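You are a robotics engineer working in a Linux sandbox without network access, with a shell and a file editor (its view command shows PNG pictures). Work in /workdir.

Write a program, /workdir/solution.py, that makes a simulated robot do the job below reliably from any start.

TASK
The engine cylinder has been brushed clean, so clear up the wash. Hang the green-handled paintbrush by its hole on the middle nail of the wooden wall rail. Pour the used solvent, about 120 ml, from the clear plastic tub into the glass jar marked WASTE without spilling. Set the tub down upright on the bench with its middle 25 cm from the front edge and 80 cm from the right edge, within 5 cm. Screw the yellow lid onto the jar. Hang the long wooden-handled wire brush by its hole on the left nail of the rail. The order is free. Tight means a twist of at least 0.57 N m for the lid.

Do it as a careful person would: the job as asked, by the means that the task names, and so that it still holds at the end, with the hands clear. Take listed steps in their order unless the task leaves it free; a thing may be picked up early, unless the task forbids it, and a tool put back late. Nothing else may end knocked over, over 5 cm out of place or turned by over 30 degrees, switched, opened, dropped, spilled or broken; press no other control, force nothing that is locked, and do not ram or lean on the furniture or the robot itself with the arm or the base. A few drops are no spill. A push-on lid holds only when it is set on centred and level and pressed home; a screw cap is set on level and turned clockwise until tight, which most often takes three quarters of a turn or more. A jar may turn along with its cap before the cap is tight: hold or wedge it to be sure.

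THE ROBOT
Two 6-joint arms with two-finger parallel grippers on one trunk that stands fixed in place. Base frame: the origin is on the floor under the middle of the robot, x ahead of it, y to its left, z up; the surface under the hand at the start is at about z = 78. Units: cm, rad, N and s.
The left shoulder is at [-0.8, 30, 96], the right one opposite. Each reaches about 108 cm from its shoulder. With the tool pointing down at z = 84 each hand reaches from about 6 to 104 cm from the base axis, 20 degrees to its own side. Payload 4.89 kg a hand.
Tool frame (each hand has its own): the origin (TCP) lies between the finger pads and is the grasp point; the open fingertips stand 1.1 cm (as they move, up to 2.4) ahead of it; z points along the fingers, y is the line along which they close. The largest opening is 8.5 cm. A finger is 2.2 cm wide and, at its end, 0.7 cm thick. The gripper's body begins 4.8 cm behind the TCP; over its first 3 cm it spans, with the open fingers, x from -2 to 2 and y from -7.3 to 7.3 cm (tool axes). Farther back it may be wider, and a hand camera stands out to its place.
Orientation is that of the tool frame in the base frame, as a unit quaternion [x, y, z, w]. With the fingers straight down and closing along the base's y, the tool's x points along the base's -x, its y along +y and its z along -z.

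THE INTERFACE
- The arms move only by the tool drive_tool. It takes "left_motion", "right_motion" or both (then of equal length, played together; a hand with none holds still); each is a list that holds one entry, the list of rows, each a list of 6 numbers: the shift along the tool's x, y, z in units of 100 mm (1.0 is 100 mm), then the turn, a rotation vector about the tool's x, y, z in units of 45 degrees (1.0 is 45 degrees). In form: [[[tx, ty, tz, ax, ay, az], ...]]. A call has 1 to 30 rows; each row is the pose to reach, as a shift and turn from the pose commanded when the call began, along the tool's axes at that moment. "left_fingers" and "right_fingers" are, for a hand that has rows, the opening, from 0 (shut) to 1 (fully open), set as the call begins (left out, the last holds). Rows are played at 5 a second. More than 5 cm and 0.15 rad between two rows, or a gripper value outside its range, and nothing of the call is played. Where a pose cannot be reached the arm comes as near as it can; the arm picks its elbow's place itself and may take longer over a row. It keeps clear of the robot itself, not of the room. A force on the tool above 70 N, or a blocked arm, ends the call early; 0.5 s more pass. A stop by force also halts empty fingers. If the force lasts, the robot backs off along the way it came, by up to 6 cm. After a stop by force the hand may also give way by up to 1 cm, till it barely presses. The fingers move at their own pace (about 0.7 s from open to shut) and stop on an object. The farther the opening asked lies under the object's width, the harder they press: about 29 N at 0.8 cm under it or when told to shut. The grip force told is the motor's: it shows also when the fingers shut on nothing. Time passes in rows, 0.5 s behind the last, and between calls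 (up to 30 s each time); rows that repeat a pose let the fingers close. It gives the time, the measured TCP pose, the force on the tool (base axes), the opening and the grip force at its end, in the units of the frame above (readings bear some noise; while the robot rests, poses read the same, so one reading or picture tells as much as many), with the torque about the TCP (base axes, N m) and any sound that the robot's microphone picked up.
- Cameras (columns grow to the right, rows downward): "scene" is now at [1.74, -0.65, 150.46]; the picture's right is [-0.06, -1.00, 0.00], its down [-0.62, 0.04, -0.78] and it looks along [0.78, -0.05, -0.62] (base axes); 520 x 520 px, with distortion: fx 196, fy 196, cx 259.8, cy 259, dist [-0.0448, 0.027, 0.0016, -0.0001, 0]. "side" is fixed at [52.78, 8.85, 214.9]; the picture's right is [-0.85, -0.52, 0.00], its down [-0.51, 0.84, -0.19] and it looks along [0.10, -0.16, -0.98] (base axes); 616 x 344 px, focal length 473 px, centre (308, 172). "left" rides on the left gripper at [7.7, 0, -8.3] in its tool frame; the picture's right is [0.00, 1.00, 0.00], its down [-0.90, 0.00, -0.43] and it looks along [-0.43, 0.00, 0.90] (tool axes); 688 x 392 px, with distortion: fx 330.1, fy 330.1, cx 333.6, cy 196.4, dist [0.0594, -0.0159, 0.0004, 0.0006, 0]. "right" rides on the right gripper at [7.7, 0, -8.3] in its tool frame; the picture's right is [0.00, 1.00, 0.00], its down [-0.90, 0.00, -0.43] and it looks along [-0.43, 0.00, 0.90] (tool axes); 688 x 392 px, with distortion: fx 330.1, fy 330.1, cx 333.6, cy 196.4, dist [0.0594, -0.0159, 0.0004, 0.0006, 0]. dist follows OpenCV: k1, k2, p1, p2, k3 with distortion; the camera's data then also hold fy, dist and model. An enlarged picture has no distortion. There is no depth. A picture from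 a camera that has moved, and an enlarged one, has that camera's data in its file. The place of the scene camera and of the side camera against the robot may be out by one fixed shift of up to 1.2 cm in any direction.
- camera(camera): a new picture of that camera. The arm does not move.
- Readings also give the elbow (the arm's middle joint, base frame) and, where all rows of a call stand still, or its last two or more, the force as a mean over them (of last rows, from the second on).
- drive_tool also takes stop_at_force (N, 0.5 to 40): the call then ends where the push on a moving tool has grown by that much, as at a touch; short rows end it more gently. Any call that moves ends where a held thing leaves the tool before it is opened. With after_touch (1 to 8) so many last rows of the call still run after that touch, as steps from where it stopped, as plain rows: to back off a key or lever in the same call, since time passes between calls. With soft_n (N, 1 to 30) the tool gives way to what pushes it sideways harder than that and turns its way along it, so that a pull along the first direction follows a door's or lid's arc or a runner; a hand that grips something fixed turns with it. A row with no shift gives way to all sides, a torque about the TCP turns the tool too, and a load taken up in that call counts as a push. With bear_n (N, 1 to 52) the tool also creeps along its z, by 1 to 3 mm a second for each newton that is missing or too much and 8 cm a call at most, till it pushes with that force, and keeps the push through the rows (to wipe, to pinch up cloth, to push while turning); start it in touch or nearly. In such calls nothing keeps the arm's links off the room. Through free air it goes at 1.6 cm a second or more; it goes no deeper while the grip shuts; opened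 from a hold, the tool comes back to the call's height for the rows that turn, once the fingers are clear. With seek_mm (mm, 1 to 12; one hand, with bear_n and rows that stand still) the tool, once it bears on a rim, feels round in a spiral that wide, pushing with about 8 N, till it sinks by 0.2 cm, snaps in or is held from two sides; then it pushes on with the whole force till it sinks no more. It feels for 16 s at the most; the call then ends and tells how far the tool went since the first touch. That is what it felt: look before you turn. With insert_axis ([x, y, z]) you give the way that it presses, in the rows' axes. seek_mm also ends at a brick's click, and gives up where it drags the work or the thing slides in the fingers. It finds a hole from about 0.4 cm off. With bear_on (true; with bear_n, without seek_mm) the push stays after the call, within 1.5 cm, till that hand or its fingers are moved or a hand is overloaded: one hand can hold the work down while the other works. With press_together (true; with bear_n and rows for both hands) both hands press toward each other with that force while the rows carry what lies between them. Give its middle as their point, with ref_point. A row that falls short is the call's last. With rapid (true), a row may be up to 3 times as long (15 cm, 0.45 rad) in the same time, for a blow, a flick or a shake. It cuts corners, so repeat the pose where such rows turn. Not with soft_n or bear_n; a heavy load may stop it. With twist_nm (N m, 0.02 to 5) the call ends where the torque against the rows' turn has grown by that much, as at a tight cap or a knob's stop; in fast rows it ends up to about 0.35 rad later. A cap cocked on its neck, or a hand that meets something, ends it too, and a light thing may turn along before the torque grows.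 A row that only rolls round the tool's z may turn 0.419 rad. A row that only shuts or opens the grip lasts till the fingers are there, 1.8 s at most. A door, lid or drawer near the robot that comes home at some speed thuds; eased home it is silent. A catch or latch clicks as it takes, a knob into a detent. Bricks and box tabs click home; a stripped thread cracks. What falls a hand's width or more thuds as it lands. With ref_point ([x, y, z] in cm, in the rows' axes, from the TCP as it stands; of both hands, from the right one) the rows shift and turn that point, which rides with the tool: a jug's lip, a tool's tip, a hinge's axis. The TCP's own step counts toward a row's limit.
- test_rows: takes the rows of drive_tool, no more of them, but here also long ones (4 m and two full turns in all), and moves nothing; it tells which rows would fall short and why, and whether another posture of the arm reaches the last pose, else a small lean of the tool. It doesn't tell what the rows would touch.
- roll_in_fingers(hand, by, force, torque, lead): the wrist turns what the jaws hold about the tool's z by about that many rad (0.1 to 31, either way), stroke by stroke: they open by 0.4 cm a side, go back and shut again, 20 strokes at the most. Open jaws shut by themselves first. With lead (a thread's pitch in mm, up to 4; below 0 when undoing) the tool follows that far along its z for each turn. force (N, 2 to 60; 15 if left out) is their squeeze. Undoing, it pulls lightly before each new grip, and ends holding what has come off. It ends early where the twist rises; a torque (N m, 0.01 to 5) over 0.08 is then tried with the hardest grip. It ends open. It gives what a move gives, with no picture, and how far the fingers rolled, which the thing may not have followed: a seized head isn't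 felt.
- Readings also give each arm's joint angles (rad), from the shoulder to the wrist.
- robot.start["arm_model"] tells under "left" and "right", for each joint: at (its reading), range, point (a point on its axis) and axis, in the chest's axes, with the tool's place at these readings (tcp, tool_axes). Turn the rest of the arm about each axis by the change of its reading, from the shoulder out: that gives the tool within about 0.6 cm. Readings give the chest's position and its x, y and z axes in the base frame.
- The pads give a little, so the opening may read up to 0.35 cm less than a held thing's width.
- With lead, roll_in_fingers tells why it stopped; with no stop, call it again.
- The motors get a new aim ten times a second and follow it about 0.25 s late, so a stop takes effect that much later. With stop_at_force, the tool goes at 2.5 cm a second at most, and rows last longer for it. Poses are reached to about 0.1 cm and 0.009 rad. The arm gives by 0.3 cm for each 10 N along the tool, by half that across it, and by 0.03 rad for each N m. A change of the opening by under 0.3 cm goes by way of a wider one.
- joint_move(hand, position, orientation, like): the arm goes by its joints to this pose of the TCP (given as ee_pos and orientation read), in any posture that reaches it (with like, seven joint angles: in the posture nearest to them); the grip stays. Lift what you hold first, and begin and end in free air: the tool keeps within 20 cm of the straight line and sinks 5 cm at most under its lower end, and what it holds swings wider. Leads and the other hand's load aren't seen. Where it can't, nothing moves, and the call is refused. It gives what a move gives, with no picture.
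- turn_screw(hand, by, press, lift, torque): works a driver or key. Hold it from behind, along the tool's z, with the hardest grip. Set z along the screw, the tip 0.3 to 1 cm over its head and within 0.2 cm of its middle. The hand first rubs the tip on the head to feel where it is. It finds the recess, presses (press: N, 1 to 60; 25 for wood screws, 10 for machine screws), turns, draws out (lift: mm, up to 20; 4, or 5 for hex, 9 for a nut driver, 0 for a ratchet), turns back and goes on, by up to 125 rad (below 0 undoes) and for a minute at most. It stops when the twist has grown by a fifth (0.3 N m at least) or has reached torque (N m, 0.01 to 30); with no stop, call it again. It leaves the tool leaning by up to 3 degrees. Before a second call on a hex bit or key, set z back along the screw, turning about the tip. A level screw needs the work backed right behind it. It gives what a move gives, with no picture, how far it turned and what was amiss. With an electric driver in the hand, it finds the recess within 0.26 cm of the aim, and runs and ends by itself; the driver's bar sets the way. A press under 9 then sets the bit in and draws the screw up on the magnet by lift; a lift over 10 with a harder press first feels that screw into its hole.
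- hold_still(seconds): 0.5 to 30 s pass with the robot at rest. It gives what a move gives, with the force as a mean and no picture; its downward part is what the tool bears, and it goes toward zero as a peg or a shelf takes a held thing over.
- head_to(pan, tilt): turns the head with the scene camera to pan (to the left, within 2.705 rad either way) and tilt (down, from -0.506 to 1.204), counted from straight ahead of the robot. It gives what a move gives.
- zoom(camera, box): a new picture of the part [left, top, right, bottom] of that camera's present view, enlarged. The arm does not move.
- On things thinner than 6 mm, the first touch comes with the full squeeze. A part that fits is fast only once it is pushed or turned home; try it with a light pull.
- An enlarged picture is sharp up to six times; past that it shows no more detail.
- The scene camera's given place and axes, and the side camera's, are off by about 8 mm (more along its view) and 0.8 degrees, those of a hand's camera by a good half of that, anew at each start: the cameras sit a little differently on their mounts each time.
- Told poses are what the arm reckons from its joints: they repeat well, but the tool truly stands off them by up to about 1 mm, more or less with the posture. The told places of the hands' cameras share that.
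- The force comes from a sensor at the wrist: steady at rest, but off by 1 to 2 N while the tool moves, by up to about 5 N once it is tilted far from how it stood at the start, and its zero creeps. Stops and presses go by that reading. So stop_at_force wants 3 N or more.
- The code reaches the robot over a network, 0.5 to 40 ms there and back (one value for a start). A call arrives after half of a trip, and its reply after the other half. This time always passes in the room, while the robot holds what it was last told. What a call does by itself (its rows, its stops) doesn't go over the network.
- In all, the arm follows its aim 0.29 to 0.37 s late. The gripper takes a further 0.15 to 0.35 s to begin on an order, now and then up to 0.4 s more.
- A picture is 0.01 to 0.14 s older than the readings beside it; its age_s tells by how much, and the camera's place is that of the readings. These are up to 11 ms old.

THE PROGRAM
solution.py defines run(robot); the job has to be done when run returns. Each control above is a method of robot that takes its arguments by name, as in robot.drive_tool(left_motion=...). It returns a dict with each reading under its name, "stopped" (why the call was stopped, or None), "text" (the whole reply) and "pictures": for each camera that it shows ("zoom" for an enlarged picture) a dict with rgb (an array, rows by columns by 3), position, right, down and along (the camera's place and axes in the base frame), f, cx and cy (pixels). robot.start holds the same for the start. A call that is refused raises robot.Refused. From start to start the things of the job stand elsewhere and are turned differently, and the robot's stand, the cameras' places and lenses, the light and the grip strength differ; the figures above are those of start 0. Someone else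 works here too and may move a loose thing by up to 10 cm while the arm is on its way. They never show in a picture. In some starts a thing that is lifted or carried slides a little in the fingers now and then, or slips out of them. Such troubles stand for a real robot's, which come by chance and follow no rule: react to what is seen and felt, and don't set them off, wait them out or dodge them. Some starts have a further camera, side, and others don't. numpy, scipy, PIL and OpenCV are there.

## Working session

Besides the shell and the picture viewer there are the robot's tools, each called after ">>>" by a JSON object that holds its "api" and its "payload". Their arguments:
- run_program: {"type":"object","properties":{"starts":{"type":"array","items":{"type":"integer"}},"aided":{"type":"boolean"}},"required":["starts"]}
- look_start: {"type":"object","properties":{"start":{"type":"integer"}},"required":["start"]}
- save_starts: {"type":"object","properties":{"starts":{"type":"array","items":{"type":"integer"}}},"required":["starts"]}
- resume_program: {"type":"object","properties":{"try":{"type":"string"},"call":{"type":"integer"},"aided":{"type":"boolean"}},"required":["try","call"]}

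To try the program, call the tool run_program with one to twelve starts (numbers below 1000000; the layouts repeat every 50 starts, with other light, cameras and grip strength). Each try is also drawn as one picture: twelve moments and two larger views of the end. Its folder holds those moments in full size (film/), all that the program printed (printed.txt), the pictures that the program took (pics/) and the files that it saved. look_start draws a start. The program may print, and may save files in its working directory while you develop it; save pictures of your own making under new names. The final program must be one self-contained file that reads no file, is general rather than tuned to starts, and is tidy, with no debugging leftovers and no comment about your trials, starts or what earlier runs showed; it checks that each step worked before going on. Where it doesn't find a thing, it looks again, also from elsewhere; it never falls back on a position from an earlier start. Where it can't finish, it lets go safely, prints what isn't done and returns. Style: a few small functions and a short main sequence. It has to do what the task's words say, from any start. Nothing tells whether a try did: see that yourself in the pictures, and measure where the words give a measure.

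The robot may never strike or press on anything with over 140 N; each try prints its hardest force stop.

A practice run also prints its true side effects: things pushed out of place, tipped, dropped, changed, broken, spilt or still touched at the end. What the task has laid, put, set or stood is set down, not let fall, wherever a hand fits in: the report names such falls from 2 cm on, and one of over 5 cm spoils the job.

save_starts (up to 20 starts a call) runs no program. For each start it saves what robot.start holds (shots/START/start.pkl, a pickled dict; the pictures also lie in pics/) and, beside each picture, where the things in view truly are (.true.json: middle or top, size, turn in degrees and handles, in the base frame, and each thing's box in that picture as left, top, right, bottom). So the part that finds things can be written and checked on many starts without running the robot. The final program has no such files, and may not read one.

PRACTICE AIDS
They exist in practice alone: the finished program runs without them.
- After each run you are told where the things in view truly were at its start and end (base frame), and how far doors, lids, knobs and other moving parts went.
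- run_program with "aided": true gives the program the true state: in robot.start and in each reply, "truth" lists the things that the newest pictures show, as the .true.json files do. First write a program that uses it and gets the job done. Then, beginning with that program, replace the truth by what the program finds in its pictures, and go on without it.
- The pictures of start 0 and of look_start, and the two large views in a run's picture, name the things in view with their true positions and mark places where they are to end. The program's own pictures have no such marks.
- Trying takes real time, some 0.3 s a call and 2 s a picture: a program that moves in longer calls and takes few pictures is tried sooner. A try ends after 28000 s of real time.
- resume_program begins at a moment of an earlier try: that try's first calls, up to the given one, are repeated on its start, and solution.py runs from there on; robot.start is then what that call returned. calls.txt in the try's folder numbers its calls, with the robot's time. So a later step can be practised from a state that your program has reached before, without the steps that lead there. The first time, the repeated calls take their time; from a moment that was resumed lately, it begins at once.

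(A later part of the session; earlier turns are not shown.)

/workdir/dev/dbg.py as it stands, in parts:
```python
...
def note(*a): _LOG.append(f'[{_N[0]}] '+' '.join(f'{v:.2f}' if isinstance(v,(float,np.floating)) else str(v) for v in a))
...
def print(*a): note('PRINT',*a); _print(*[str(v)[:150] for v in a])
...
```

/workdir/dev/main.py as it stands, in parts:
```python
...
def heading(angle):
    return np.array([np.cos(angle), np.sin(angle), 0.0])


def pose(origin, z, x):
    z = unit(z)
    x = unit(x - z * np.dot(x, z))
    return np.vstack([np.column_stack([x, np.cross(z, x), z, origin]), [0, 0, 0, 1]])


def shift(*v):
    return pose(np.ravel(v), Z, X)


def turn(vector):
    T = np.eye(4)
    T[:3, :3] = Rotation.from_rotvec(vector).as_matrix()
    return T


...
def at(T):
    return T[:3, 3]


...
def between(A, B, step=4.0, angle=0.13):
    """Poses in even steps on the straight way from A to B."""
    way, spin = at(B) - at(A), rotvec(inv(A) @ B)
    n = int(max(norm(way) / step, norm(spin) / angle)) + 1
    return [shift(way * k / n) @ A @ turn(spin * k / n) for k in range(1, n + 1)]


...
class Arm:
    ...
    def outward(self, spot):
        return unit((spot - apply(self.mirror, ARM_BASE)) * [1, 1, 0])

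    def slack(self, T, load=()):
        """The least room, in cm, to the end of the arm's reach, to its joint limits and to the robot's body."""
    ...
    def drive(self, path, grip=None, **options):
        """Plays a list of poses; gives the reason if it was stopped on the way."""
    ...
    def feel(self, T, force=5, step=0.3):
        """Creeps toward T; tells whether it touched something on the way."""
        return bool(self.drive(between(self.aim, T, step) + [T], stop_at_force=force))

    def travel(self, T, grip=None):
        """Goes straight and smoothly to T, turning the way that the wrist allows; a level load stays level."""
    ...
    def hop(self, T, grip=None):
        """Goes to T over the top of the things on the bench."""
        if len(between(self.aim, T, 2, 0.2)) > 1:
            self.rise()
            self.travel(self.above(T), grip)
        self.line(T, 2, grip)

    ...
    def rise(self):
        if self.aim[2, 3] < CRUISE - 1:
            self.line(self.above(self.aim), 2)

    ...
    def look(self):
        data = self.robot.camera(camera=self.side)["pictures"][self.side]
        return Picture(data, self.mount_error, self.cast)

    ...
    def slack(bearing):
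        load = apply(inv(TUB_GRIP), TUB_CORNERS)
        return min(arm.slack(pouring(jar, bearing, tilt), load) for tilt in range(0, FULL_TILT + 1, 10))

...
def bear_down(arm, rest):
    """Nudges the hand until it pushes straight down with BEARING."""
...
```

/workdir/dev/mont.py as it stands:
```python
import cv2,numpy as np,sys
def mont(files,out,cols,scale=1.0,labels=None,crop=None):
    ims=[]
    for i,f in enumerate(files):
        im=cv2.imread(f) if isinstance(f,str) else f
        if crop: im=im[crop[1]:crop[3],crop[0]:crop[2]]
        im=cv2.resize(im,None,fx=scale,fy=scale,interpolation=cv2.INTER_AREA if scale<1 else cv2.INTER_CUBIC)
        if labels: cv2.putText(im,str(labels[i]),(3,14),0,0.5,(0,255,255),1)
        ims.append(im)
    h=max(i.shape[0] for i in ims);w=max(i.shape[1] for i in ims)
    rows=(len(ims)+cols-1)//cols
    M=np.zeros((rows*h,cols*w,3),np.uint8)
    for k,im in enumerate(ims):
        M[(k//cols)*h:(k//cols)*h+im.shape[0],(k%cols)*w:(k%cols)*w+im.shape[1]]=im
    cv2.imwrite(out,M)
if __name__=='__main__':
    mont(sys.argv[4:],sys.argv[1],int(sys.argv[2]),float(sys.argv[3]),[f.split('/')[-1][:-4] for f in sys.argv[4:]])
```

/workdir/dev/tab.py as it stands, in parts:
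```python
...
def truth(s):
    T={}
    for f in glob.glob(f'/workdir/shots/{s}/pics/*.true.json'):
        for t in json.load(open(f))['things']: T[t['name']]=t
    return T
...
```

```bash
cd /workdir/dev; cat dbg.py; cat lg.sh; cat ed.py; cat pv.py; cat t2.py
```

```text
# ---- debug harness
import time as _time
np.set_printoptions(precision=2,suppress=True,linewidth=200)
_LOG=[]; _P={}; TRUTH={}; OFFSET=np.zeros(3); _N=[0]
def note(*a): _LOG.append(f'[{_N[0]}] '+' '.join(f'{v:.2f}' if isinstance(v,(float,np.floating)) else str(v) for v in a))
import sys as _sys
def DEBUG(*a): note('#',_sys._getframe(1).f_code.co_name,*a)
_print=print
def print(*a): note('PRINT',*a); _print(*[str(v)[:150] for v in a])
class _Robot:
    def __init__(s,r): s._r=r; s.start=r.start; s.Refused=r.Refused
    def __getattr__(s,n):
        def f(**k):
            _N[0]+=1
            r=getattr(s._r,n)(**k)
            for t in r.get('truth') or []:
                o=TRUTH.get(t['name'])
                if t['name']=='lid' and t['size'][0]<7: continue
                if o and 'centre' in t and norm(np.subtract(t['centre'],o['centre']))>0.8:
                    note('~',t['name'],t['centre'],t['yaw'],t.get('tilt'),*[('inhand',apply(inv(P),t['centre'])) for P in _P.values() if norm(at(P)-t['centre'])<12])
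                TRUTH[t['name']]=t
            if 'left_ee_pos' in r:
                for sd in ('left','right'): _P[sd]=shift(r[sd+'_ee_pos'])@turn(Rotation.from_quat(r[sd+'_orientation']).as_rotvec())
            if n=='drive_tool':
                side='left' if 'left_motion' in k else 'right'
                extra=[l[:110] for l in r['text'].split('\n') if not l.startswith(('left','right','chest','head','t:','hardest'))]
                note('  .',side[0],len(k[side+'_motion'][0]),'t',r['t'],r[side+'_ee_pos'],'F',r[side+'_wrist_force'],'Mz',r[side+'_moment'][2],'gap',r[side+'_finger_gap'],r[side+'_finger_force'],*(['!!']+extra if extra else []))
            return r
        return f
_NAMES={'lid on the jar':('lid',0),'lid':('lid',0),'jar':('waste jar',0),'tub':('wash tub',0),'paintbrush':('pale bristled brush',-3.5),'wire brush':('wire brush',0)}
_match=match; _last=[None]
def match(*a):
    _last[0]=_match(*a); return _last[0]
_locate=locate
def locate(picture,thing,near,span):
    r=_locate(picture,thing,near,span); c,P=_last[0]; n,o=_NAMES[thing.name]; t=TRUTH.get(n); e=''
    if t:
        e=apply(P,[o,0,0])[:2]-t['centre'][:2]
        if thing.symmetry>1: e=np.r_[e,(np.degrees(rotvec(P)[2])-t['yaw']-180+thing.symmetry/2)%thing.symmetry-thing.symmetry/2]
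    note('locate',thing.name,span,'c',c,'ok' if r is not None else 'NONE',at(P),'err',e)
    return r
_run=run
def run(robot):
    for t in robot.start.get('truth') or []:
        TRUTH[t['name']]=t
        if t['name']=='wash bench': OFFSET[:]=np.array(t['top'])-[62.2,0,78]
    t0=_time.process_time()
    try: _run(_Robot(robot))
    finally:
        note('cpu',_time.process_time()-t0); open('log.txt','w').write('\n'.join(_LOG)+'\n')
#!/bin/bash
grep -v '  \. .*[0-9]$' /workdir/runs/${1/s/_start}/log.txt | sed 's/locate //; s/  */ /g; s/stopped in row [0-9]* (.* hand): //; s/the force on the tool changed by as much.*/touch/; s/; the commanded.*//' | cut -c1-${2:-150}
import re
class Ed:
    def __init__(s,f='main.py'): s.f=f; s.s=open(f).read()
    def __enter__(s): return s
    def __exit__(s,t,*a):
        if t is None: compile(s.s,s.f,'exec'); open(s.f,'w').write(s.s)
    def r(s,a,b):
        assert s.s.count(a)==1,(s.s.count(a),a); s.s=s.s.replace(a,b)
    def fn(s,name,text):
        m=re.search(r'^( *)def '+name+r'\(.*\n(?:(?:\1 +.*)?\n)*',s.s+'\n',re.M); assert m,name
        body=m.group(0); tail=body[len(body.rstrip('\n')):]
        s.s=(s.s[:m.start()]+(text.strip('\n')+tail if text.strip() else '')+s.s[m.end():]).rstrip('\n')+'\n'
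import sys,glob,re,json,cv2,numpy as np,os
from mont import mont
def files(run):
    d=f'/workdir/runs/{run}'
    calls=[int(re.match(r'\s*(\d+)',l).group(1)) for l in open(d+'/calls.txt') if re.match(r'\s*\d+',l) and re.search(r'\b(camera|zoom)\b',l)]
    f=sorted((p for p in glob.glob(d+'/pics/*.png') if not os.path.basename(p).startswith('000_')),key=lambda p:int(os.path.basename(p).split('_')[0]))
    return dict(zip(calls[-len(f):],f))
def pic(run,call,cast=np.ones(3),err=np.eye(4)):
    from main import Picture
    f=files(run)[call]; d=json.load(open(f[:-3]+'json')); d['rgb']=cv2.imread(f)[...,::-1]
    return Picture({k:(np.array(v) if isinstance(v,list) else v) for k,v in d.items()},err,cast)
if __name__=='__main__':
    if os.path.exists('/tmp/a.png'): os.remove('/tmp/a.png')
    F=[];N=[]
    for a in sys.argv[3:]:
        r,c=a.split(':'); r=r.replace('s','_start'); m=files(r)
        for k in c.split(','):
            for j in ([j for j in m if int(k.split('-')[0])<=j<=int(k.split('-')[1])] if '-' in k else [int(k)]): F.append(m[j]); N.append(f'{a.split(":")[0]}:{j}')
    mont(F,'/tmp/a.png',int(sys.argv[1]),float(sys.argv[2]),N)
def run(robot):
    robot.start['pictures']={'right':robot.camera(camera='right')['pictures']['right']}
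    R=Arm(robot,'right')
    def st(tag):
        R.look(); l,j=TRUTH['lid'],TRUTH['waste jar']
        note(tag,at(R.pose),'lid',l['centre'],l['tilt'],'jar',j['centre'],j['tilt'],'gap',R.gap)
    st('start'); T=placed(R.aim,[54.92,-25.3,94.2])
    for d in ((0.35,0),(0,-0.4),(-0.35,0.2),(0.2,0.2)):
        j=np.r_[TRUTH['waste jar']['centre'][:2],0]-[56.9,-25.2,0]
        R.line(shift(j)@shift(*d,0)@T,0.5); R.feel(shift(-2.5*Z)@R.aim,4,0.1); st(f'touch {d}')
        if R.pose[2,3]>92.7:
            R.drive([R.aim]*3,bear_n=4,seek_mm=6); R.aim=R.pose; st('   seek')
        R.drive([R.aim@shift(-2*X)@turn(-Z*0.1*k)@shift(2*X) for k in range(1,8)],bear_n=10); R.aim=R.pose
        R.drive(between(R.aim,shift(1.5*Z)@R.aim,0.3)); st('   lifted')
        if TRUTH['waste jar']['centre'][2]>85.2: break
```

```bash
cd /workdir/dev; ./lg.sh 024s12 170 | head -120
```

```text
[7] lid 45 c 0.80 ok [ 47.25 -30.44 79.4 ] err [ 0.25 -0.44]
[10] lid 13 c 0.74 ok [ 47.06 -30.44 79.4 ] err [ 0.06 -0.44]
[25] jar 45 c 0.75 ok [ 55.75 -47.31 90.4 ] err [-0.15 0.09]
[27] paintbrush 45 c 0.53 ok [ 82.41 -29.93 84.1 ] err [ 0.52 0.01 -7.5 ]
[32] lid 13 c 0.95 ok [ 47. -30.06 79.4 ] err [ 0. -0.06]
[47] wire brush 45 c 0.82 ok [68.55 27.41 81.4 ] err [-0.25 0.11 0. ]
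[50] # survey [107.16 -6.86 129.94] [51.88 -4.88 78. ]
[54] # sight_circle 0.97 1.10
[56] # sight_circle 0.98 1.10
[61] paintbrush 13 c 0.87 ok [ 82.27 -30.28 84.1 ] err [ 0.03 -0.04 -0. ]
[65] ~ pale bristled brush [84.4, -27.4, 87.1] 55.00 0 ('inhand', array([-0.69, 0.03, -1.06]))
[66] ~ pale bristled brush [84.3, -27.4, 102.0] 55.00 0
[67] ~ pale bristled brush [62.5, -21.2, 115.9] 55.00 0
[68] ~ pale bristled brush [71.8, -14.9, 123.9] -87.00 55
[69] ~ pale bristled brush [77.2, -8.7, 128.1] -130.00 78 ('inhand', array([2.97, 8.29, 3.24]))
[70] ~ pale bristled brush [91.0, -8.7, 131.7] -130.00 78
[71] # sight_circle 0.97 1.02
[72] ~ pale bristled brush [95.9, -6.0, 123.8] -134.00 76 ('inhand', array([-7.27, -4.68, 7.5 ]))
[73] # sight_circle 0.95 1.02
[74] ~ pale bristled brush [95.8, -11.8, 125.3] -134.00 76 ('inhand', array([-0.85, 6.03, 1.86]))
[75] # sight_circle 0.85 1.02
[76] ~ pale bristled brush [98.7, -8.9, 124.0] -134.00 76 ('inhand', array([-0.98, -3.08, 4.9 ]))
[77] # sight_circle 0.99 0.97
[78] ~ pale bristled brush [100.4, -8.9, 123.7] -134.00 76 ('inhand', array([-0.9 , -0.07, 3.66]))
[79] ~ pale bristled brush [102.9, -8.9, 123.3] -134.00 76 ('inhand', array([-0.89, -0.11, 4.54]))
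[80] # sight_circle 0.98 1.02
[80] # thread [ 2.28 -0.03 -0.43] [6.81 0.01 2.94]
[81] ~ pale bristled brush [104.9, -8.0, 122.9] -86.00 90 ('inhand', array([-0.69, -0.95, 3.97]))
[82] ~ pale bristled brush [104.0, -5.9, 122.9] 129.00 84 ('inhand', array([-0.26, -2.98, 3.02]))
[83] ~ pale bristled brush [104.8, -7.7, 122.8] -95.00 89 ('inhand', array([-0.72, -1.27, 3.88]))
[84] ~ pale bristled brush [104.3, -6.7, 122.8] 156.00 86 ('inhand', array([-0.52, -2.23, 3.35]))
[92] # sight_circle 0.98 1.07
[94] # sight_circle 0.97 1.10
[99] wire brush 13 c 0.90 ok [68.69 27.48 81.4 ] err [-0.11 0.18 0. ]
[103] ~ wire brush [68.8, 27.4, 83.0] -7.00 0 ('inhand', array([-5.44, -0.03, -1.31]))
[104] ~ wire brush [62.9, 34.6, 79.8] -1.00 178 ('inhand', array([0.43, 6.39, 5.7 ]))
[104] . l 12 t 262.60 [63.33, 28.16, 100.66] F [2.1, 0.4, -0.9] Mz 0.02 gap 0.00 23.80 !! the held thing left the tool
[104] PRINT Trouble with the wire brush: the left arm did not get through (the held thing left the tool
[110] # sight_circle 0.97 1.07
[112] # sight_circle 0.98 1.07
[117] wire brush 13 c 0.55 NONE [62. 34.11 81.4 ] err [-0.9 -0.49 0. ]
[121] wire brush 45 c 0.58 NONE [62.5 34.23 81.4 ] err [-0.4 -0.37 0. ]
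[124] wire brush 45 c 0.58 NONE [61.56 33.93 81.4 ] err [ -1.34 -0.67 178. ]
[127] wire brush 45 c 0.62 ok [62.31 34.25 81.4 ] err [-0.59 -0.35 0. ]
[130] wire brush 13 c 0.62 ok [61.44 34.69 81.4 ] err [-1.46 0.09 0.5 ]
[132] wire brush 13 c 0.60 NONE [61.5 34.69 81.4 ] err [-1.4 0.09 0.5 ]
[132] PRINT Trouble with the wire brush: the wire brush is not to be made out from close by
[138] # sight_circle 0.97 1.07
[140] # sight_circle 0.98 1.07
[145] wire brush 13 c 0.60 NONE [61.5 34.69 81.4 ] err [-1.4 0.09 0.5 ]
[149] wire brush 45 c 0.79 ok [62.19 34.5 81.4 ] err [-0.71 -0.1 0.5 ]
[152] wire brush 13 c 0.61 ok [61.5 34.69 81.4 ] err [-1.4 0.09 0.5 ]
[155] PRINT Trouble with the wire brush: the grip missed
[161] # sight_circle 0.97 1.07
[163] # sight_circle 0.98 1.07
[168] wire brush 13 c 0.61 ok [61.44 34.69 81.4 ] err [-1.46 0.09 0.5 ]
[171] PRINT Trouble with the wire brush: the grip missed
[177] jar 13 c 0.80 ok [ 55.81 -47.31 90.4 ] err [-0.09 0.09]
[180] tub 45 c 0.27 NONE [ 84.04 -27.8 83.5 ] err [-5.66 -0. -0.5 ]
[183] tub 45 c 0.65 ok [ 89.52 -27.89 83.5 ] err [-0.18 -0.09 0. ]
[186] tub 13 c 0.70 ok [ 89.64 -27.73 83.5 ] err [-0.06 0.07 0.5 ]
[189] tub 13 c 0.58 ok [ 89.78 -27.7 83.5 ] err [0.08 0.1 0. ]
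[193] ~ wash tub [90.0, -27.6, 83.9] -144.00 1 ('inhand', array([ 0. , -7.42, 0.51]))
[194] ~ wash tub [90.0, -27.5, 101.2] -144.00 1
[195] ~ wash tub [50.4, -40.7, 113.7] 165.00 1
[197] jar 13 c 0.77 ok [ 55.88 -47.38 90.4 ] err [-0.02 0.02]
[198] ~ wash tub [50.4, -40.8, 101.3] 165.00 2
[199] ~ wash tub [50.4, -40.8, 99.7] 165.00 2 ('inhand', array([-0.01, -6.74, 5.34]))
[200] jar 13 c 0.56 ok [ 55.81 -47.44 90.4 ] err [-0.09 -0.04]
[202] ~ wash tub [50.3, -40.8, 95.6] 165.00 2 ('inhand', array([-0.1 , -6.23, 7.83]))
[203] ~ wash tub [50.4, -41.0, 100.3] 174.00 44 ('inhand', array([ 0.16, -7.85, -0.84]))
[204] ~ wash tub [51.8, -43.4, 101.1] -167.00 74 ('inhand', array([ 1.01, -8.35, 1.36]))
[205] ~ wash tub [52.4, -45.0, 101.4] -152.00 86 ('inhand', array([ 0.26, -7.13, 1.96]))
[206] ~ wash tub [50.2, -41.1, 95.5] 165.00 5
[207] ~ wash tub [50.2, -41.1, 101.2] 165.00 5 ('inhand', array([ 0.34, -7.81, -1.77]))
[208] ~ wash tub [52.0, -5.2, 101.1] 180.00 5
[209] ~ wash tub [52.1, -5.2, 89.6] 180.00 5
[210] ~ wash tub [52.2, -5.2, 82.6] 180.00 5
[211] ~ wash tub [52.2, -5.2, 81.3] 180.00 5 ('inhand', array([ 0.33, -6.84, 5.18]))
[211] . r 25 t 533.10 [44.66, -4.93, 84.12] F [-1.1, -0.8, 1.0] Mz 0.04 gap 0.28 27.70 !! touch
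[217] tub 13 c 0.67 ok [52.06 -5.44 83.5 ] err [-0.14 -0.04 0. ]
[218] # empty_tub 114.06 112.08 114.63
[221] jar 13 c 0.80 ok [ 55.81 -47.31 90.4 ] err [-0.09 0.09]
[224] lid 13 c 0.93 ok [ 47. -30. 79.4] err [0. 0.]
[228] ~ lid [47.1, -30.1, 81.7] -90.00 0 ('inhand', array([-2.2 , 0.01, -2.25]))
[229] ~ lid [47.1, -30.1, 103.3] -90.00 0
[230] ~ lid [60.6, -49.2, 103.4] -110.00 0
[232] jar 13 c 0.82 ok [ 55.88 -47.38 90.4 ] err [-0.02 0.02]
[233] # set_lid -0.17 [-0.12 0.04 0.05]
[234] ~ lid [55.9, -47.5, 93.9] -110.00 0 ('inhand', array([ 2.77, -0.11, 9.55]))
[235] ~ lid [55.9, -47.4, 91.7] -110.00 0 ('inhand', array([-2.24, 0.05, 2.91]))
[235] . r 28 t 583.40 [53.75, -46.61, 92.41] F [0.1, 0.1, 0.1] Mz 0.02 gap 8.08 32.30 !! touch
[241] lid on the jar 13 c 0.95 ok [ 55.8 -47.38 92.4 ] err [-0.1 0.02]
[245] . r 18 t 606.80 [55.87, -47.39, 94.68] F [-0.2, -0.4, 1.8] Mz 0.01 gap 4.28 0.10 !! touch
[296] # tighten 0.69 4.85 0.45
[297] . r 9 t 670.10 [55.44, -47.17, 93.9] F [-2.1, 0.4, 9.8] Mz 0.00 gap 4.60 1.80 !! the held thing left the tool
[297] PRINT Could not clear the right hand: the right arm did not get through (the held thing left the tool
[297] PRINT Not done: hanging the wire brush
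[297] cpu 38.91
```

```bash
cd /workdir/runs; for s in 3 4 12 22 31 15 35 7; do echo == $s; grep -E '# (set_lid|tighten|empty_tub|thread)' 024_start$s/log.txt | cut -c1-120; done
```

```text
== 3
[103] # thread [ 2.6   0.06 -0.52] [6.47 0.09 2.32]
[142] # thread [ 2.53  0.01 -0.45] [6.28 0.14 1.54]
[195] # empty_tub 96.25 94.33 94.69
[210] # set_lid -0.07 [-0.05  0.01 -0.15]
[257] # tighten 0.85 4.60 0.20
== 4
[99] # thread [ 2.35 -0.04 -0.38] [6.39 0.1  2.63]
[136] # thread [ 2.59  0.02 -0.47] [6.49 0.07 1.35]
[189] # empty_tub 103.77 104.28 105.86
[204] # set_lid -0.23 [-0.21 -0.12 -0.01]
[272] # tighten 0.64 4.85 0.45
== 12
[80] # thread [ 2.28 -0.03 -0.43] [6.81 0.01 2.94]
[218] # empty_tub 114.06 112.08 114.63
[233] # set_lid -0.17 [-0.12  0.04  0.05]
[296] # tighten 0.69 4.85 0.45
== 22
[81] # thread [ 2.61  0.05 -0.43] [7.06 0.05 1.84]
[121] # thread [ 2.63  0.01 -0.38] [6.6  0.02 1.62]
[171] # empty_tub 106.14 104.92 104.64
[186] # set_lid -0.25 [-0.32 -0.02  0.07]
[253] # tighten 0.56 4.90 0.45
[288] # tighten 0.51 0.65 0.45
[329] # tighten 0.55 0.85 0.45
== 31
[80] # thread [ 2.61  0.02 -0.45] [ 6.53 -0.    2.65]
[119] # thread [ 2.59  0.04 -0.46] [ 6.24 -0.15  1.56]
[169] # empty_tub 106.24 104.88 104.62
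[184] # set_lid -0.25 [-0.24  0.   -0.1 ]
[248] # tighten 0.69 4.85 0.45
== 15
[81] # thread [ 1.85 -0.02 -0.33] [ 6.52 -0.01  2.66]
[120] # thread [ 2.62  0.03 -0.43] [6.44 0.02 1.34]
[173] # empty_tub 93.19 93.26 94.16
[188] # set_lid -0.07 [-0.01 -0.03 -0.11]
[243] # tighten 0.74 4.85 0.45
== 35
[80] # thread [ 2.29  0.01 -0.4 ] [6.59 0.06 2.65]
[117] # thread [ 2.65  0.01 -0.45] [ 6.06 -0.11  1.35]
[167] # empty_tub 102.69 101.52 101.85
[182] # set_lid -0.20 [-0.12 -0.05 -0.07]
[231] # tighten 0.81 4.60 0.20
== 7
[81] # thread [ 2.23 -0.01 -0.35] [ 6.67 -0.03  2.64]
[119] # thread [ 2.29 -0.02 -0.35] [ 6.25 -0.05  1.54]
[169] # empty_tub 103.87 101.19 100.68
[184] # set_lid -0.17 [-0.09 -0.02 -0.07]
[247] # tighten 0.71 4.85 0.45
```

```bash
cd /workdir/runs; grep -E '^\[(9[89]|10[0-6])\]' 024_start12/log.txt | cut -c1-200; echo; sed -n '/^\[245\]/,/^\[298\]/p' 024_start12/log.txt | cut -c1-135 | sed 's/  */ /g' ; ls 024_start12; cat 024_start12/printed.txt | tail -20
```

```text
[98]   . l 6 t 249.00 [63.12, 28.06, 96.35] F [1.4, 0.5, -0.6] Mz 0.02 gap 8.53 0.10
[99] locate wire brush 13 c 0.90 ok [68.69 27.48 81.4 ] err [-0.11  0.18  0.  ]
[100]   . l 6 t 251.60 [63.3, 28.09, 89.37] F [1.6, 0.0, -0.5] Mz 0.02 gap 4.52 0.00
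[101]   . l 17 t 255.60 [63.28, 28.1, 82.39] F [1.4, 0.4, -0.2] Mz 0.02 gap 4.52 0.00
[102]   . l 4 t 257.70 [63.28, 28.1, 82.39] F [0.8, 0.5, 0.3] Mz 0.03 gap 2.08 33.00
[103] ~ wire brush [68.8, 27.4, 83.0] -7.00 0 ('inhand', array([-5.44, -0.03, -1.31]))
[103]   . l 9 t 260.10 [63.28, 28.09, 85.37] F [1.5, 0.2, -2.5] Mz 0.01 gap 2.08 32.50
[104] ~ wire brush [62.9, 34.6, 79.8] -1.00 178 ('inhand', array([0.43, 6.39, 5.7 ]))
[104]   . l 12 t 262.60 [63.33, 28.16, 100.66] F [2.1, 0.4, -0.9] Mz 0.02 gap 0.00 23.80 !! stopped in row 10 (left hand): the held thing left the tool; the commanded pose is now the measured one
[104] PRINT Trouble with the wire brush: the left arm did not get through (stopped in row 10 (left hand): the held thing left the tool; the commanded pose is now the measured one)
[105]   . r 5 t 264.30 [42.02, -58.01, 121.99] F [0.4, -0.5, -0.3] Mz 0.01 gap 8.53 0.00
[106]   . l 4 t 265.70 [63.2, 28.11, 104.08] F [1.9, 0.0, -1.3] Mz -0.01 gap 0.00 23.80

[245] . r 18 t 606.80 [55.87, -47.39, 94.68] F [-0.2, -0.4, 1.8] Mz 0.01 gap 4.28 0.10 !! stopped in row 12 (right hand): the force o
[246] . r 4 t 609.80 [55.92, -47.33, 94.58] F [0.5, -0.4, 13.9] Mz 0.01 gap 4.36 2.80
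[247] . r 4 t 611.90 [55.94, -47.32, 94.48] F [-1.5, 0.4, 27.9] Mz 0.02 gap 4.48 7.80
[248] . r 4 t 614.60 [55.96, -47.33, 94.43] F [-4.7, 0.9, 44.7] Mz 0.00 gap 4.60 14.60
[249] . r 2 t 615.60 [55.96, -47.33, 94.39] F [-5.3, 1.6, 50.6] Mz 0.00 gap 4.72 18.50
[250] . r 1 t 616.50 [55.95, -47.33, 94.38] F [-3.7, 1.2, 52.8] Mz 0.00 gap 4.76 19.40
[251] . r 1 t 617.30 [55.97, -47.37, 94.37] F [-3.8, 1.3, 54.8] Mz 0.01 gap 4.80 20.50
[252] . r 2 t 619.20 [55.96, -47.42, 94.41] F [-3.0, 0.0, 50.9] Mz 0.00 gap 4.64 13.10
[253] . r 1 t 620.10 [55.96, -47.41, 94.32] F [-4.1, -0.8, 54.9] Mz 0.02 gap 4.92 21.90
[254] . r 2 t 621.10 [55.95, -47.42, 94.3] F [-3.5, -0.8, 54.5] Mz 0.10 gap 4.92 22.10
[255] . r 2 t 622.30 [55.97, -47.41, 94.29] F [-3.8, -1.5, 54.9] Mz 0.09 gap 4.92 21.40
[256] . r 2 t 623.30 [55.95, -47.43, 94.27] F [-3.5, -1.1, 54.9] Mz 0.11 gap 4.92 21.70
[257] . r 2 t 624.40 [55.94, -47.45, 94.25] F [-5.7, -1.4, 55.7] Mz 0.12 gap 4.96 22.10
[258] . r 2 t 625.40 [55.91, -47.44, 94.23] F [-4.1, -1.1, 55.2] Mz 0.11 gap 4.96 21.60
[259] . r 2 t 626.50 [55.92, -47.46, 94.22] F [-5.3, -0.9, 54.8] Mz 0.10 gap 4.96 22.20
[260] . r 2 t 627.50 [55.9, -47.46, 94.22] F [-3.8, -0.6, 52.5] Mz 0.11 gap 4.92 20.60
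[261] . r 1 t 628.40 [55.9, -47.46, 94.2] F [-4.4, -0.6, 54.5] Mz 0.08 gap 4.96 22.60
[262] . r 2 t 629.40 [55.9, -47.45, 94.18] F [-4.7, -0.5, 54.5] Mz 0.10 gap 4.96 22.70
[263] . r 2 t 630.50 [55.94, -47.47, 94.17] F [-4.4, -0.7, 54.4] Mz 0.10 gap 4.96 21.80
[264] . r 2 t 631.50 [55.93, -47.46, 94.15] F [-4.2, -0.5, 54.5] Mz 0.11 gap 4.96 22.80
[265] . r 2 t 632.60 [55.92, -47.46, 94.13] F [-3.0, -0.2, 54.7] Mz 0.11 gap 4.96 22.90
[266] . r 2 t 633.60 [55.91, -47.48, 94.12] F [-3.6, -1.0, 54.7] Mz 0.10 gap 5.00 22.90
[267] . r 2 t 634.70 [55.9, -47.46, 94.12] F [-3.7, -1.2, 53.5] Mz 0.11 gap 4.96 21.60
[268] . r 2 t 635.70 [55.86, -47.44, 94.1] F [-3.4, -2.2, 52.8] Mz 0.11 gap 4.92 21.80
[269] . r 1 t 636.60 [55.86, -47.46, 94.08] F [-4.0, -0.9, 54.9] Mz 0.08 gap 5.00 23.30
[270] . r 2 t 637.60 [55.85, -47.46, 94.06] F [-3.7, -0.8, 54.8] Mz 0.11 gap 5.00 23.00
[271] . r 2 t 638.70 [55.84, -47.46, 94.05] F [-4.1, -0.7, 55.1] Mz 0.10 gap 5.00 23.30
[272] . r 2 t 639.70 [55.81, -47.46, 94.03] F [-7.0, -0.7, 55.7] Mz 0.11 gap 5.04 23.40
[273] . r 2 t 640.80 [55.81, -47.43, 94.03] F [-6.7, -0.8, 53.3] Mz 0.11 gap 5.00 22.60
[274] . r 2 t 641.80 [55.8, -47.41, 94.02] F [-6.1, -1.1, 53.0] Mz 0.10 gap 4.96 22.30
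[275] . r 1 t 642.70 [55.78, -47.42, 93.98] F [-5.5, -0.6, 54.7] Mz 0.09 gap 5.04 23.80
[276] . r 2 t 643.70 [55.78, -47.4, 93.96] F [-4.6, 1.8, 54.7] Mz 0.10 gap 5.04 24.00
[277] . r 2 t 644.90 [55.79, -47.37, 93.94] F [-4.8, 1.5, 55.3] Mz 0.45 gap 5.04 24.30
[278] . r 2 t 645.90 [55.8, -47.37, 93.94] F [-4.3, 1.1, 54.9] Mz 0.49 gap 5.04 24.10
[279] . r 2 t 647.00 [55.85, -47.35, 93.86] F [-3.5, 2.1, 52.1] Mz 0.37 gap 5.12 24.30
[280] . r 1 t 647.80 [55.83, -47.36, 93.59] F [-0.4, 2.0, 45.5] Mz 0.21 gap 5.76 22.90
[281] . r 2 t 648.90 [55.65, -47.29, 91.77] F [0.4, 0.1, 12.4] Mz 0.01 gap 7.75 7.90
[282] . r 4 t 650.30 [55.68, -47.31, 90.87] F [-1.8, -0.3, 8.6] Mz 0.03 gap 8.63 4.00
[283] . r 4 t 651.80 [55.66, -47.31, 90.49] F [-1.4, 0.2, 16.2] Mz 0.01 gap 8.80 1.70
[284] . r 4 t 653.20 [55.68, -47.34, 89.96] F [-1.1, 0.0, 20.1] Mz 0.03 gap 8.80 0.20
[285] . r 4 t 654.70 [55.67, -47.33, 89.54] F [-1.4, 1.2, 27.3] Mz 0.03 gap 8.80 0.00
[286] . r 4 t 656.10 [55.68, -47.34, 89.52] F [-4.9, 1.9, 42.7] Mz 0.02 gap 8.80 0.00
[287] . r 2 t 657.20 [55.69, -47.36, 89.52] F [-5.0, -1.8, 42.8] Mz 0.46 gap 8.80 0.00
[288] . r 2 t 658.20 [55.7, -47.37, 89.52] F [-6.7, -1.0, 49.8] Mz 0.33 gap 8.80 0.10
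[289] . r 1 t 659.10 [55.7, -47.37, 89.52] F [-4.0, -0.7, 54.5] Mz 0.26 gap 8.80 0.20
[290] . r 2 t 660.10 [55.7, -47.36, 89.51] F [-4.5, -0.6, 54.4] Mz 0.62 gap 8.80 0.00
[291] . r 2 t 661.30 [55.69, -47.42, 89.51] F [-4.8, -1.7, 54.3] Mz 0.64 gap 8.80 0.00
[292] . r 2 t 662.40 [55.68, -47.47, 89.51] F [-5.5, -2.0, 54.3] Mz 0.62 gap 8.80 0.10
[293] . r 2 t 663.40 [55.68, -47.5, 89.51] F [-4.8, -4.1, 54.4] Mz 0.59 gap 8.80 0.10
[294] . r 2 t 664.50 [55.67, -47.52, 89.51] F [-5.4, -4.7, 54.2] Mz 0.66 gap 8.80 0.00
[295] . r 2 t 665.50 [55.62, -47.56, 89.51] F [-5.6, -4.0, 54.0] Mz 0.70 gap 8.80 0.00
[296] . r 14 t 669.00 [55.54, -47.34, 91.58] F [-2.0, -0.1, 9.9] Mz -0.02 gap 7.75 5.80
[296] # tighten 0.69 4.85 0.45
[297] . r 9 t 670.10 [55.44, -47.17, 93.9] F [-2.1, 0.4, 9.8] Mz 0.00 gap 4.60 1.80 !! stopped in row 3 (right hand): the held thing 
[297] PRINT Could not clear the right hand: the right arm did not get through (stopped in row 3 (right hand): the held thing left the t
[297] PRINT Not done: hanging the wire brush
[297] cpu 38.91
calls.txt
film
film.png
log.txt
pics
printed.txt
solution.py
Trouble with the wire brush: the left arm did not get through (stopped in row 10 (left hand): the held thing left the tool; the commanded pose is now 
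Trouble with the wire brush: the wire brush is not to be made out from close by
Trouble with the wire brush: the grip missed
Trouble with the wire brush: the grip missed
Could not clear the right hand: the right arm did not get through (stopped in row 3 (right hand): the held thing left the tool; the commanded pose is 
Not done: hanging the wire brush
```

```bash
cd /workdir/dev; python pv.py 2 0.9 024s12:99,117,149,152
```

```text
(no output)
```

View /tmp/a.png

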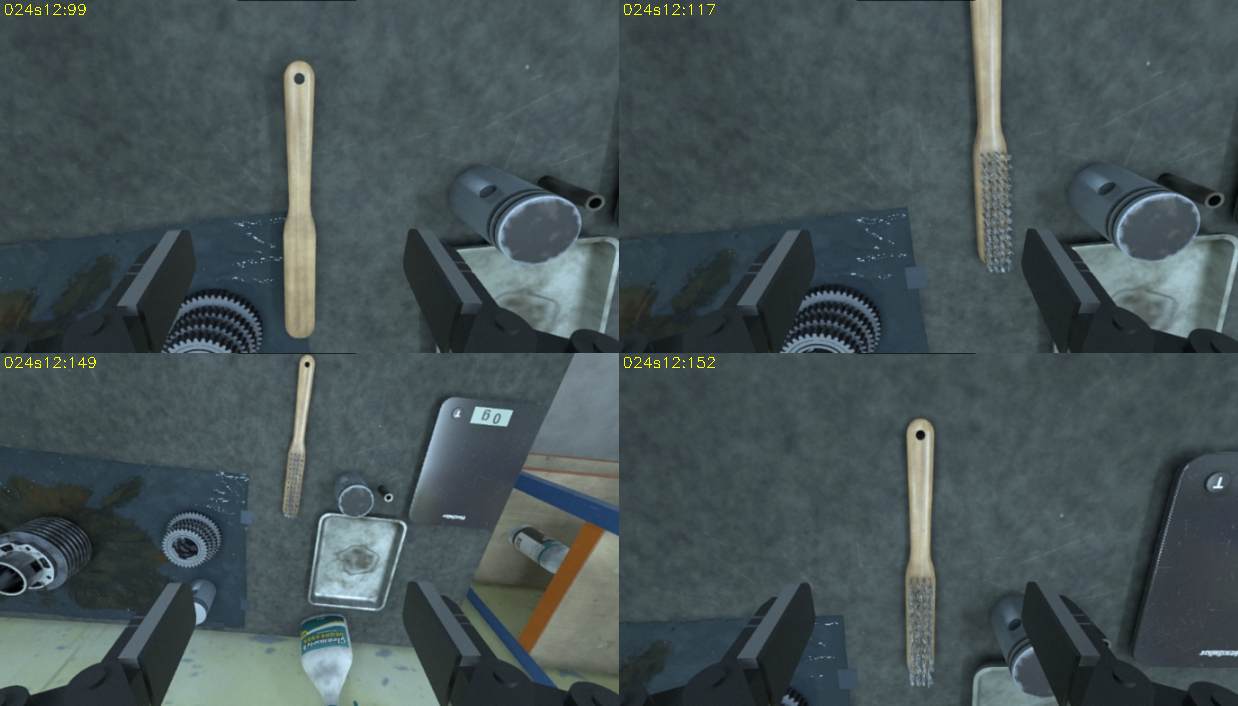

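```bash
cd /workdir/runs; for s in 4 22 15 7 3; do echo == $s; n=$(grep -n '# tighten' 024_start$s/log.txt | head -1 | cut -d: -f1); sed -n "$((n-24)),$((n))p" 024_start$s/log.txt | awk '{gsub(/[\[\],]/,""); if ($2==".") printf "z%s F%s M%s g%s | ", $9,$13,$15,$17}'; echo; done
```

```text
== 4
z94.07 F57.7 M0.10 g4.69 | z94.06 F57.1 M0.09 g4.69 | z94.06 F56.7 M0.42 g4.69 | z94.06 F56.2 M0.51 g4.69 | z94.04 F56.1 M0.53 g4.72 | z94.01 F53.1 M0.46 g4.72 | z93.98 F55.7 M0.32 g4.79 | z93.88 F53.1 M0.28 g4.83 | z93.72 F49.7 M0.16 g5.28 | z91.62 F11.5 M0.00 g7.56 | z90.9 F8.5 M0.02 g8.22 | z90.23 F11.3 M0.02 g8.79 | z89.91 F19.7 M0.03 g8.79 | z89.53 F25.9 M0.02 g8.79 | z89.52 F42.8 M0.04 g8.79 | z89.52 F42.7 M0.44 g8.79 | z89.51 F49.5 M0.31 g8.79 | z89.51 F53.3 M0.22 g8.79 | z89.51 F55.6 M0.18 g8.79 | z89.51 F55.3 M0.56 g8.79 | z89.51 F56.3 M0.66 g8.79 | z89.51 F55.4 M0.63 g8.79 | z89.51 F55.6 M0.62 g8.79 | z91.43 F9.6 M-0.02 g7.88 | 
== 22
z89.63 F55.5 M0.08 g8.80 | z89.62 F55.1 M0.10 g8.80 | z89.61 F53.7 M0.12 g8.80 | z89.61 F55.3 M0.10 g8.80 | z89.6 F55.7 M0.11 g8.80 | z89.58 F54.9 M0.11 g8.80 | z89.56 F54.7 M0.11 g8.80 | z89.55 F54.8 M0.10 g8.80 | z89.56 F55.0 M0.10 g8.80 | z89.51 F55.2 M0.32 g8.80 | z89.55 F55.6 M0.40 g8.80 | z89.55 F55.3 M0.47 g8.80 | z89.55 F56.2 M0.51 g8.80 | z89.54 F56.5 M0.55 g8.80 | z89.54 F56.3 M0.45 g8.80 | z89.54 F56.3 M0.38 g8.80 | z89.54 F56.6 M0.59 g8.80 | z89.54 F57.9 M0.56 g8.80 | z89.53 F57.3 M0.47 g8.80 | z89.54 F57.2 M0.58 g8.80 | z89.55 F57.0 M0.60 g8.80 | z89.54 F57.6 M0.50 g8.80 | z89.55 F57.6 M0.57 g8.80 | z91.02 F6.7 M-0.02 g8.80 | 
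== 15
z94.37 F55.1 M0.10 g4.61 | z94.36 F54.2 M0.09 g4.61 | z94.35 F54.1 M0.07 g4.61 | z94.34 F53.9 M0.10 g4.61 | z94.33 F54.4 M0.10 g4.61 | z94.32 F53.2 M0.11 g4.56 | z94.31 F54.1 M0.07 g4.61 | z94.3 F54.4 M0.08 g4.61 | z94.28 F54.6 M0.09 g4.61 | z94.27 F54.2 M0.09 g4.61 | z94.25 F55.0 M0.09 g4.61 | z94.24 F55.3 M0.08 g4.61 | z94.21 F55.1 M0.45 g4.61 | z94.21 F54.8 M0.55 g4.61 | z94.21 F54.7 M0.47 g4.61 | z94.22 F55.5 M0.62 g4.61 | z94.23 F54.1 M0.72 g4.61 | z94.25 F53.8 M0.70 g4.61 | z94.25 F53.9 M0.73 g4.61 | z94.23 F53.7 M0.73 g4.61 | z94.23 F53.4 M0.73 g4.61 | z94.22 F55.3 M0.61 g4.63 | z94.21 F55.5 M0.73 g4.63 | z94.46 F-0.2 M-0.03 g5.64 | 
== 7
z89.64 F54.8 M0.11 g8.78 | z89.62 F55.2 M0.10 g8.78 | z89.61 F54.8 M0.10 g8.78 | z89.56 F52.5 M0.10 g8.78 | z89.56 F55.2 M0.09 g8.78 | z89.55 F57.3 M0.11 g8.78 | z89.54 F53.9 M0.10 g8.78 | z89.53 F56.6 M0.09 g8.78 | z89.52 F56.0 M0.10 g8.78 | z89.53 F56.4 M0.10 g8.78 | z89.52 F56.4 M0.10 g8.78 | z89.51 F56.5 M0.40 g8.78 | z89.51 F56.2 M0.49 g8.78 | z89.51 F56.1 M0.56 g8.78 | z89.5 F56.6 M0.62 g8.78 | z89.5 F56.5 M0.66 g8.78 | z89.5 F56.5 M0.64 g8.78 | z89.5 F56.6 M0.68 g8.78 | z89.52 F57.5 M0.71 g8.78 | z89.52 F56.7 M0.54 g8.78 | z89.52 F56.9 M0.68 g8.78 | z89.52 F56.4 M0.51 g8.78 | z89.48 F56.8 M0.71 g8.78 | z91.43 F6.9 M-0.01 g8.50 | 
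== 3
z94.43 F55.6 M0.08 g4.39 | z94.42 F55.5 M0.07 g4.39 | z94.4 F55.4 M0.04 g4.39 | z94.39 F55.3 M0.08 g4.39 | z94.39 F53.2 M0.07 g4.36 | z94.38 F55.0 M0.06 g4.39 | z94.36 F54.5 M0.08 g4.39 | z94.35 F54.9 M0.07 g4.39 | z94.33 F54.6 M0.07 g4.43 | z94.32 F54.0 M0.06 g4.43 | z94.31 F56.7 M0.06 g4.43 | z94.31 F56.5 M0.08 g4.43 | z94.29 F56.2 M0.08 g4.46 | z94.28 F56.9 M0.08 g4.46 | z94.27 F54.8 M0.08 g4.43 | z94.25 F54.3 M0.07 g4.46 | z94.25 F57.1 M0.06 g4.46 | z94.22 F57.2 M0.09 g4.57 | z94.22 F56.7 M0.46 g4.54 | z94.2 F56.5 M0.55 g4.57 | z94.22 F57.4 M0.65 g4.46 | z94.21 F56.9 M0.72 g4.54 | z94.22 F56.4 M0.83 g4.46 | z94.42 F0.7 M-0.02 g4.10 | 
```

```bash
cd /workdir/dev; cat tab.py; python - <<'E'
from tab import *
import numpy as np
o=[]
for s in range(50):
    t=truth(s); b=t['wash bench']['top']; j=t['waste jar']; 
    o.append(f"{s}:({j['centre'][0]:.0f},{j['centre'][1]:.0f}|{b[0]-62.2:.0f},{b[1]:.0f})")
print(' '.join(o)); print(truth(22)['waste jar'], truth(22)['lid']); print([ (k,v.get('centre',v.get('top')),v['size']) for k,v in truth(22).items() if 'mat' in k or 'sheet' in k])
E
cp ../runs/024_start22/film.png /tmp/b.png; ls ../runs/024_start22/film
```

```text
import json,glob,pickle
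def truth(s):
    T={}
    for f in glob.glob(f'/workdir/shots/{s}/pics/*.true.json'):
        for t in json.load(open(f))['things']: T[t['name']]=t
    return T
if __name__=='__main__':
  names=set()
  for s in range(50):
    names|=set(truth(s))
  print(names)
  for n in sorted(names):
    print(n)
    for s in range(50):
        t=truth(s).get(n)
        if t: print('  ',s,t.get('centre',t.get('top')),t['size'],t['yaw'],t.get('tilt',''),t.get('foot_top_z',''),t.get('handles',''))
0:(57,-25|0,-5) 1:(62,-41|0,0) 2:(56,-25|0,0) 3:(52,-27|5,15) 4:(58,-15|5,5) 5:(55,-42|0,-5) 6:(64,-35|0,5) 7:(52,-43|0,0) 8:(57,-33|0,0) 9:(54,-48|0,-5) 10:(61,-30|0,0) 11:(55,-39|0,0) 12:(56,-47|5,-5) 13:(60,-26|5,-5) 14:(55,-21|0,0) 15:(66,-21|5,0) 16:(44,-45|0,-5) 17:(57,-42|5,0) 18:(61,-36|0,5) 19:(65,-39|5,0) 20:(43,-46|0,-5) 21:(53,-43|0,0) 22:(68,-4|0,0) 23:(50,-43|0,0) 24:(65,-39|5,0) 25:(56,-42|0,0) 26:(64,-28|0,5) 27:(55,-31|0,0) 28:(66,-46|0,-5) 29:(59,-18|0,0) 30:(59,-21|0,0) 31:(54,-20|0,0) 32:(51,-38|0,0) 33:(62,-42|0,0) 34:(65,-43|0,0) 35:(58,-34|0,0) 36:(55,-25|0,-5) 37:(55,-25|0,0) 38:(60,-33|0,0) 39:(63,-33|0,5) 40:(59,-44|0,-5) 41:(53,-47|5,-5) 42:(64,-40|0,0) 43:(56,-28|0,0) 44:(60,-26|5,0) 45:(64,-34|0,5) 46:(63,-38|0,-5) 47:(56,-19|0,0) 48:(58,-40|0,-5) 49:(57,-37|5,5)
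00_0s.png
01_27s.png
02_52s.png
03_94s.png
04_125s.png
05_165s.png
06_211s.png
07_271s.png
08_337s.png
09_474s.png
10_589s.png
11_703s.pngTraceback (most recent call last):
  File "<stdin>", line 7, in <module>
KeyError: 'lid'
```

View /tmp/b.png

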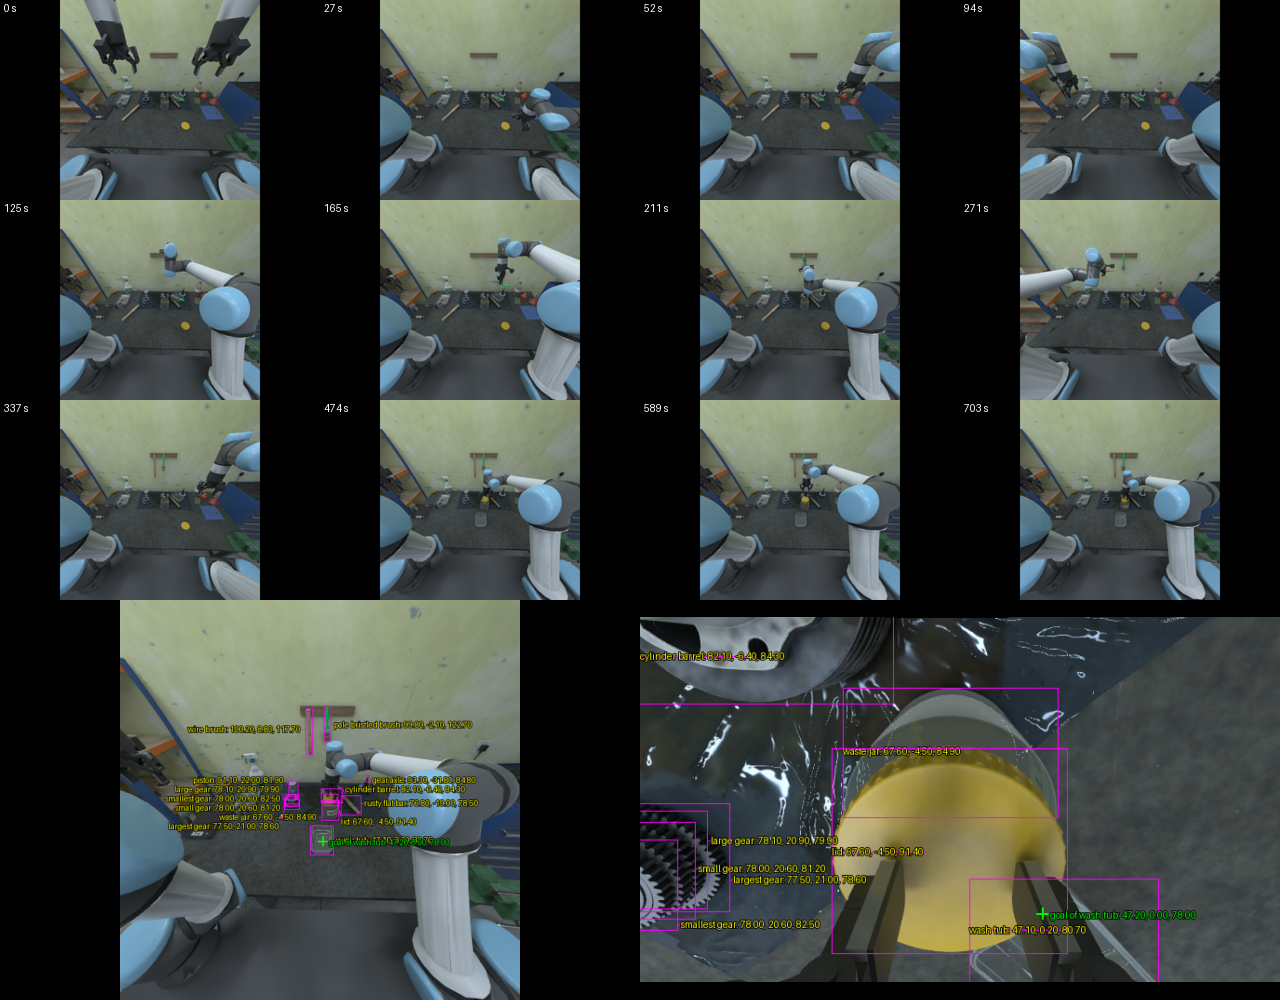

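```bash
cd /workdir/dev; cat > t3.py <<'E'
LEAN=50; GAP=6.2; BRAKE=False
def run(robot):
    robot.start['pictures']={s:robot.camera(camera=s)['pictures'][s] for s in ('left','right')}
    R=Arm(robot,'right'); L=Arm(robot,'left')
    def st(tag):
        R.look(); l,j=TRUTH['lid'],TRUTH['waste jar']
        note(tag,'lid',l['centre'],l['yaw'],'jar',j['centre'],j['yaw'],j['tilt'])
    st('start'); lid=np.r_[TRUTH['lid']['centre'][:2],92.4]
    out=R.outward(lid); mid=np.arctan2(out[1],out[0])+rad(100)
    start=pose(lid+1.2*Z,np.tan(rad(LEAN))*heading(mid+rad(50))-Z,Z)@shift(1.1,0,-1.85)
    def about(a,T): return shift(lid)@turn(-Z*a)@shift(-lid)@T
    note('slack',[round(R.slack(about(a,start)),1) for a in (0,0.9,1.8)])
    R.hop(start,GAP); twist=0; stiff=0
    for k in range(4):
        rest,m0,turned=R.force,R.moment[2],0
        R.feel(shift(-2.5*Z)@start,6,0.15)
        while turned<1.75 and twist<1.0 and stiff<0.6:
            bear_down(R,rest)
            step=0.05 if twist>0.2 else 0.2
            R.drive([about(step*p,R.aim) for p in (0.5,1)])
            turned+=step; stiff+=step*(twist>0.35)
            m=R.moment[2]-m0+np.cross(at(R.pose)-lid,R.force-rest)[2]/100
            twist=max(twist,m); note('M',m)
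        st('stroke')
        R.drive(between(R.aim,about(turned,start),0.3))
        if turned<1.75: break
        R.travel(start,GAP)
    R.rise(); st('end')
E
cat main.py t3.py dbg.py > ../solution.py; sed -n 238,243p ../runs/024_start12/calls.txt | cut -c1-100
```

```text
238 589.6 s drive_tool
239 591.9 s drive_tool
240 593.1 s drive_tool
241 593.1 s camera
242 599.9 s drive_tool
243 601.9 s drive_tool
```

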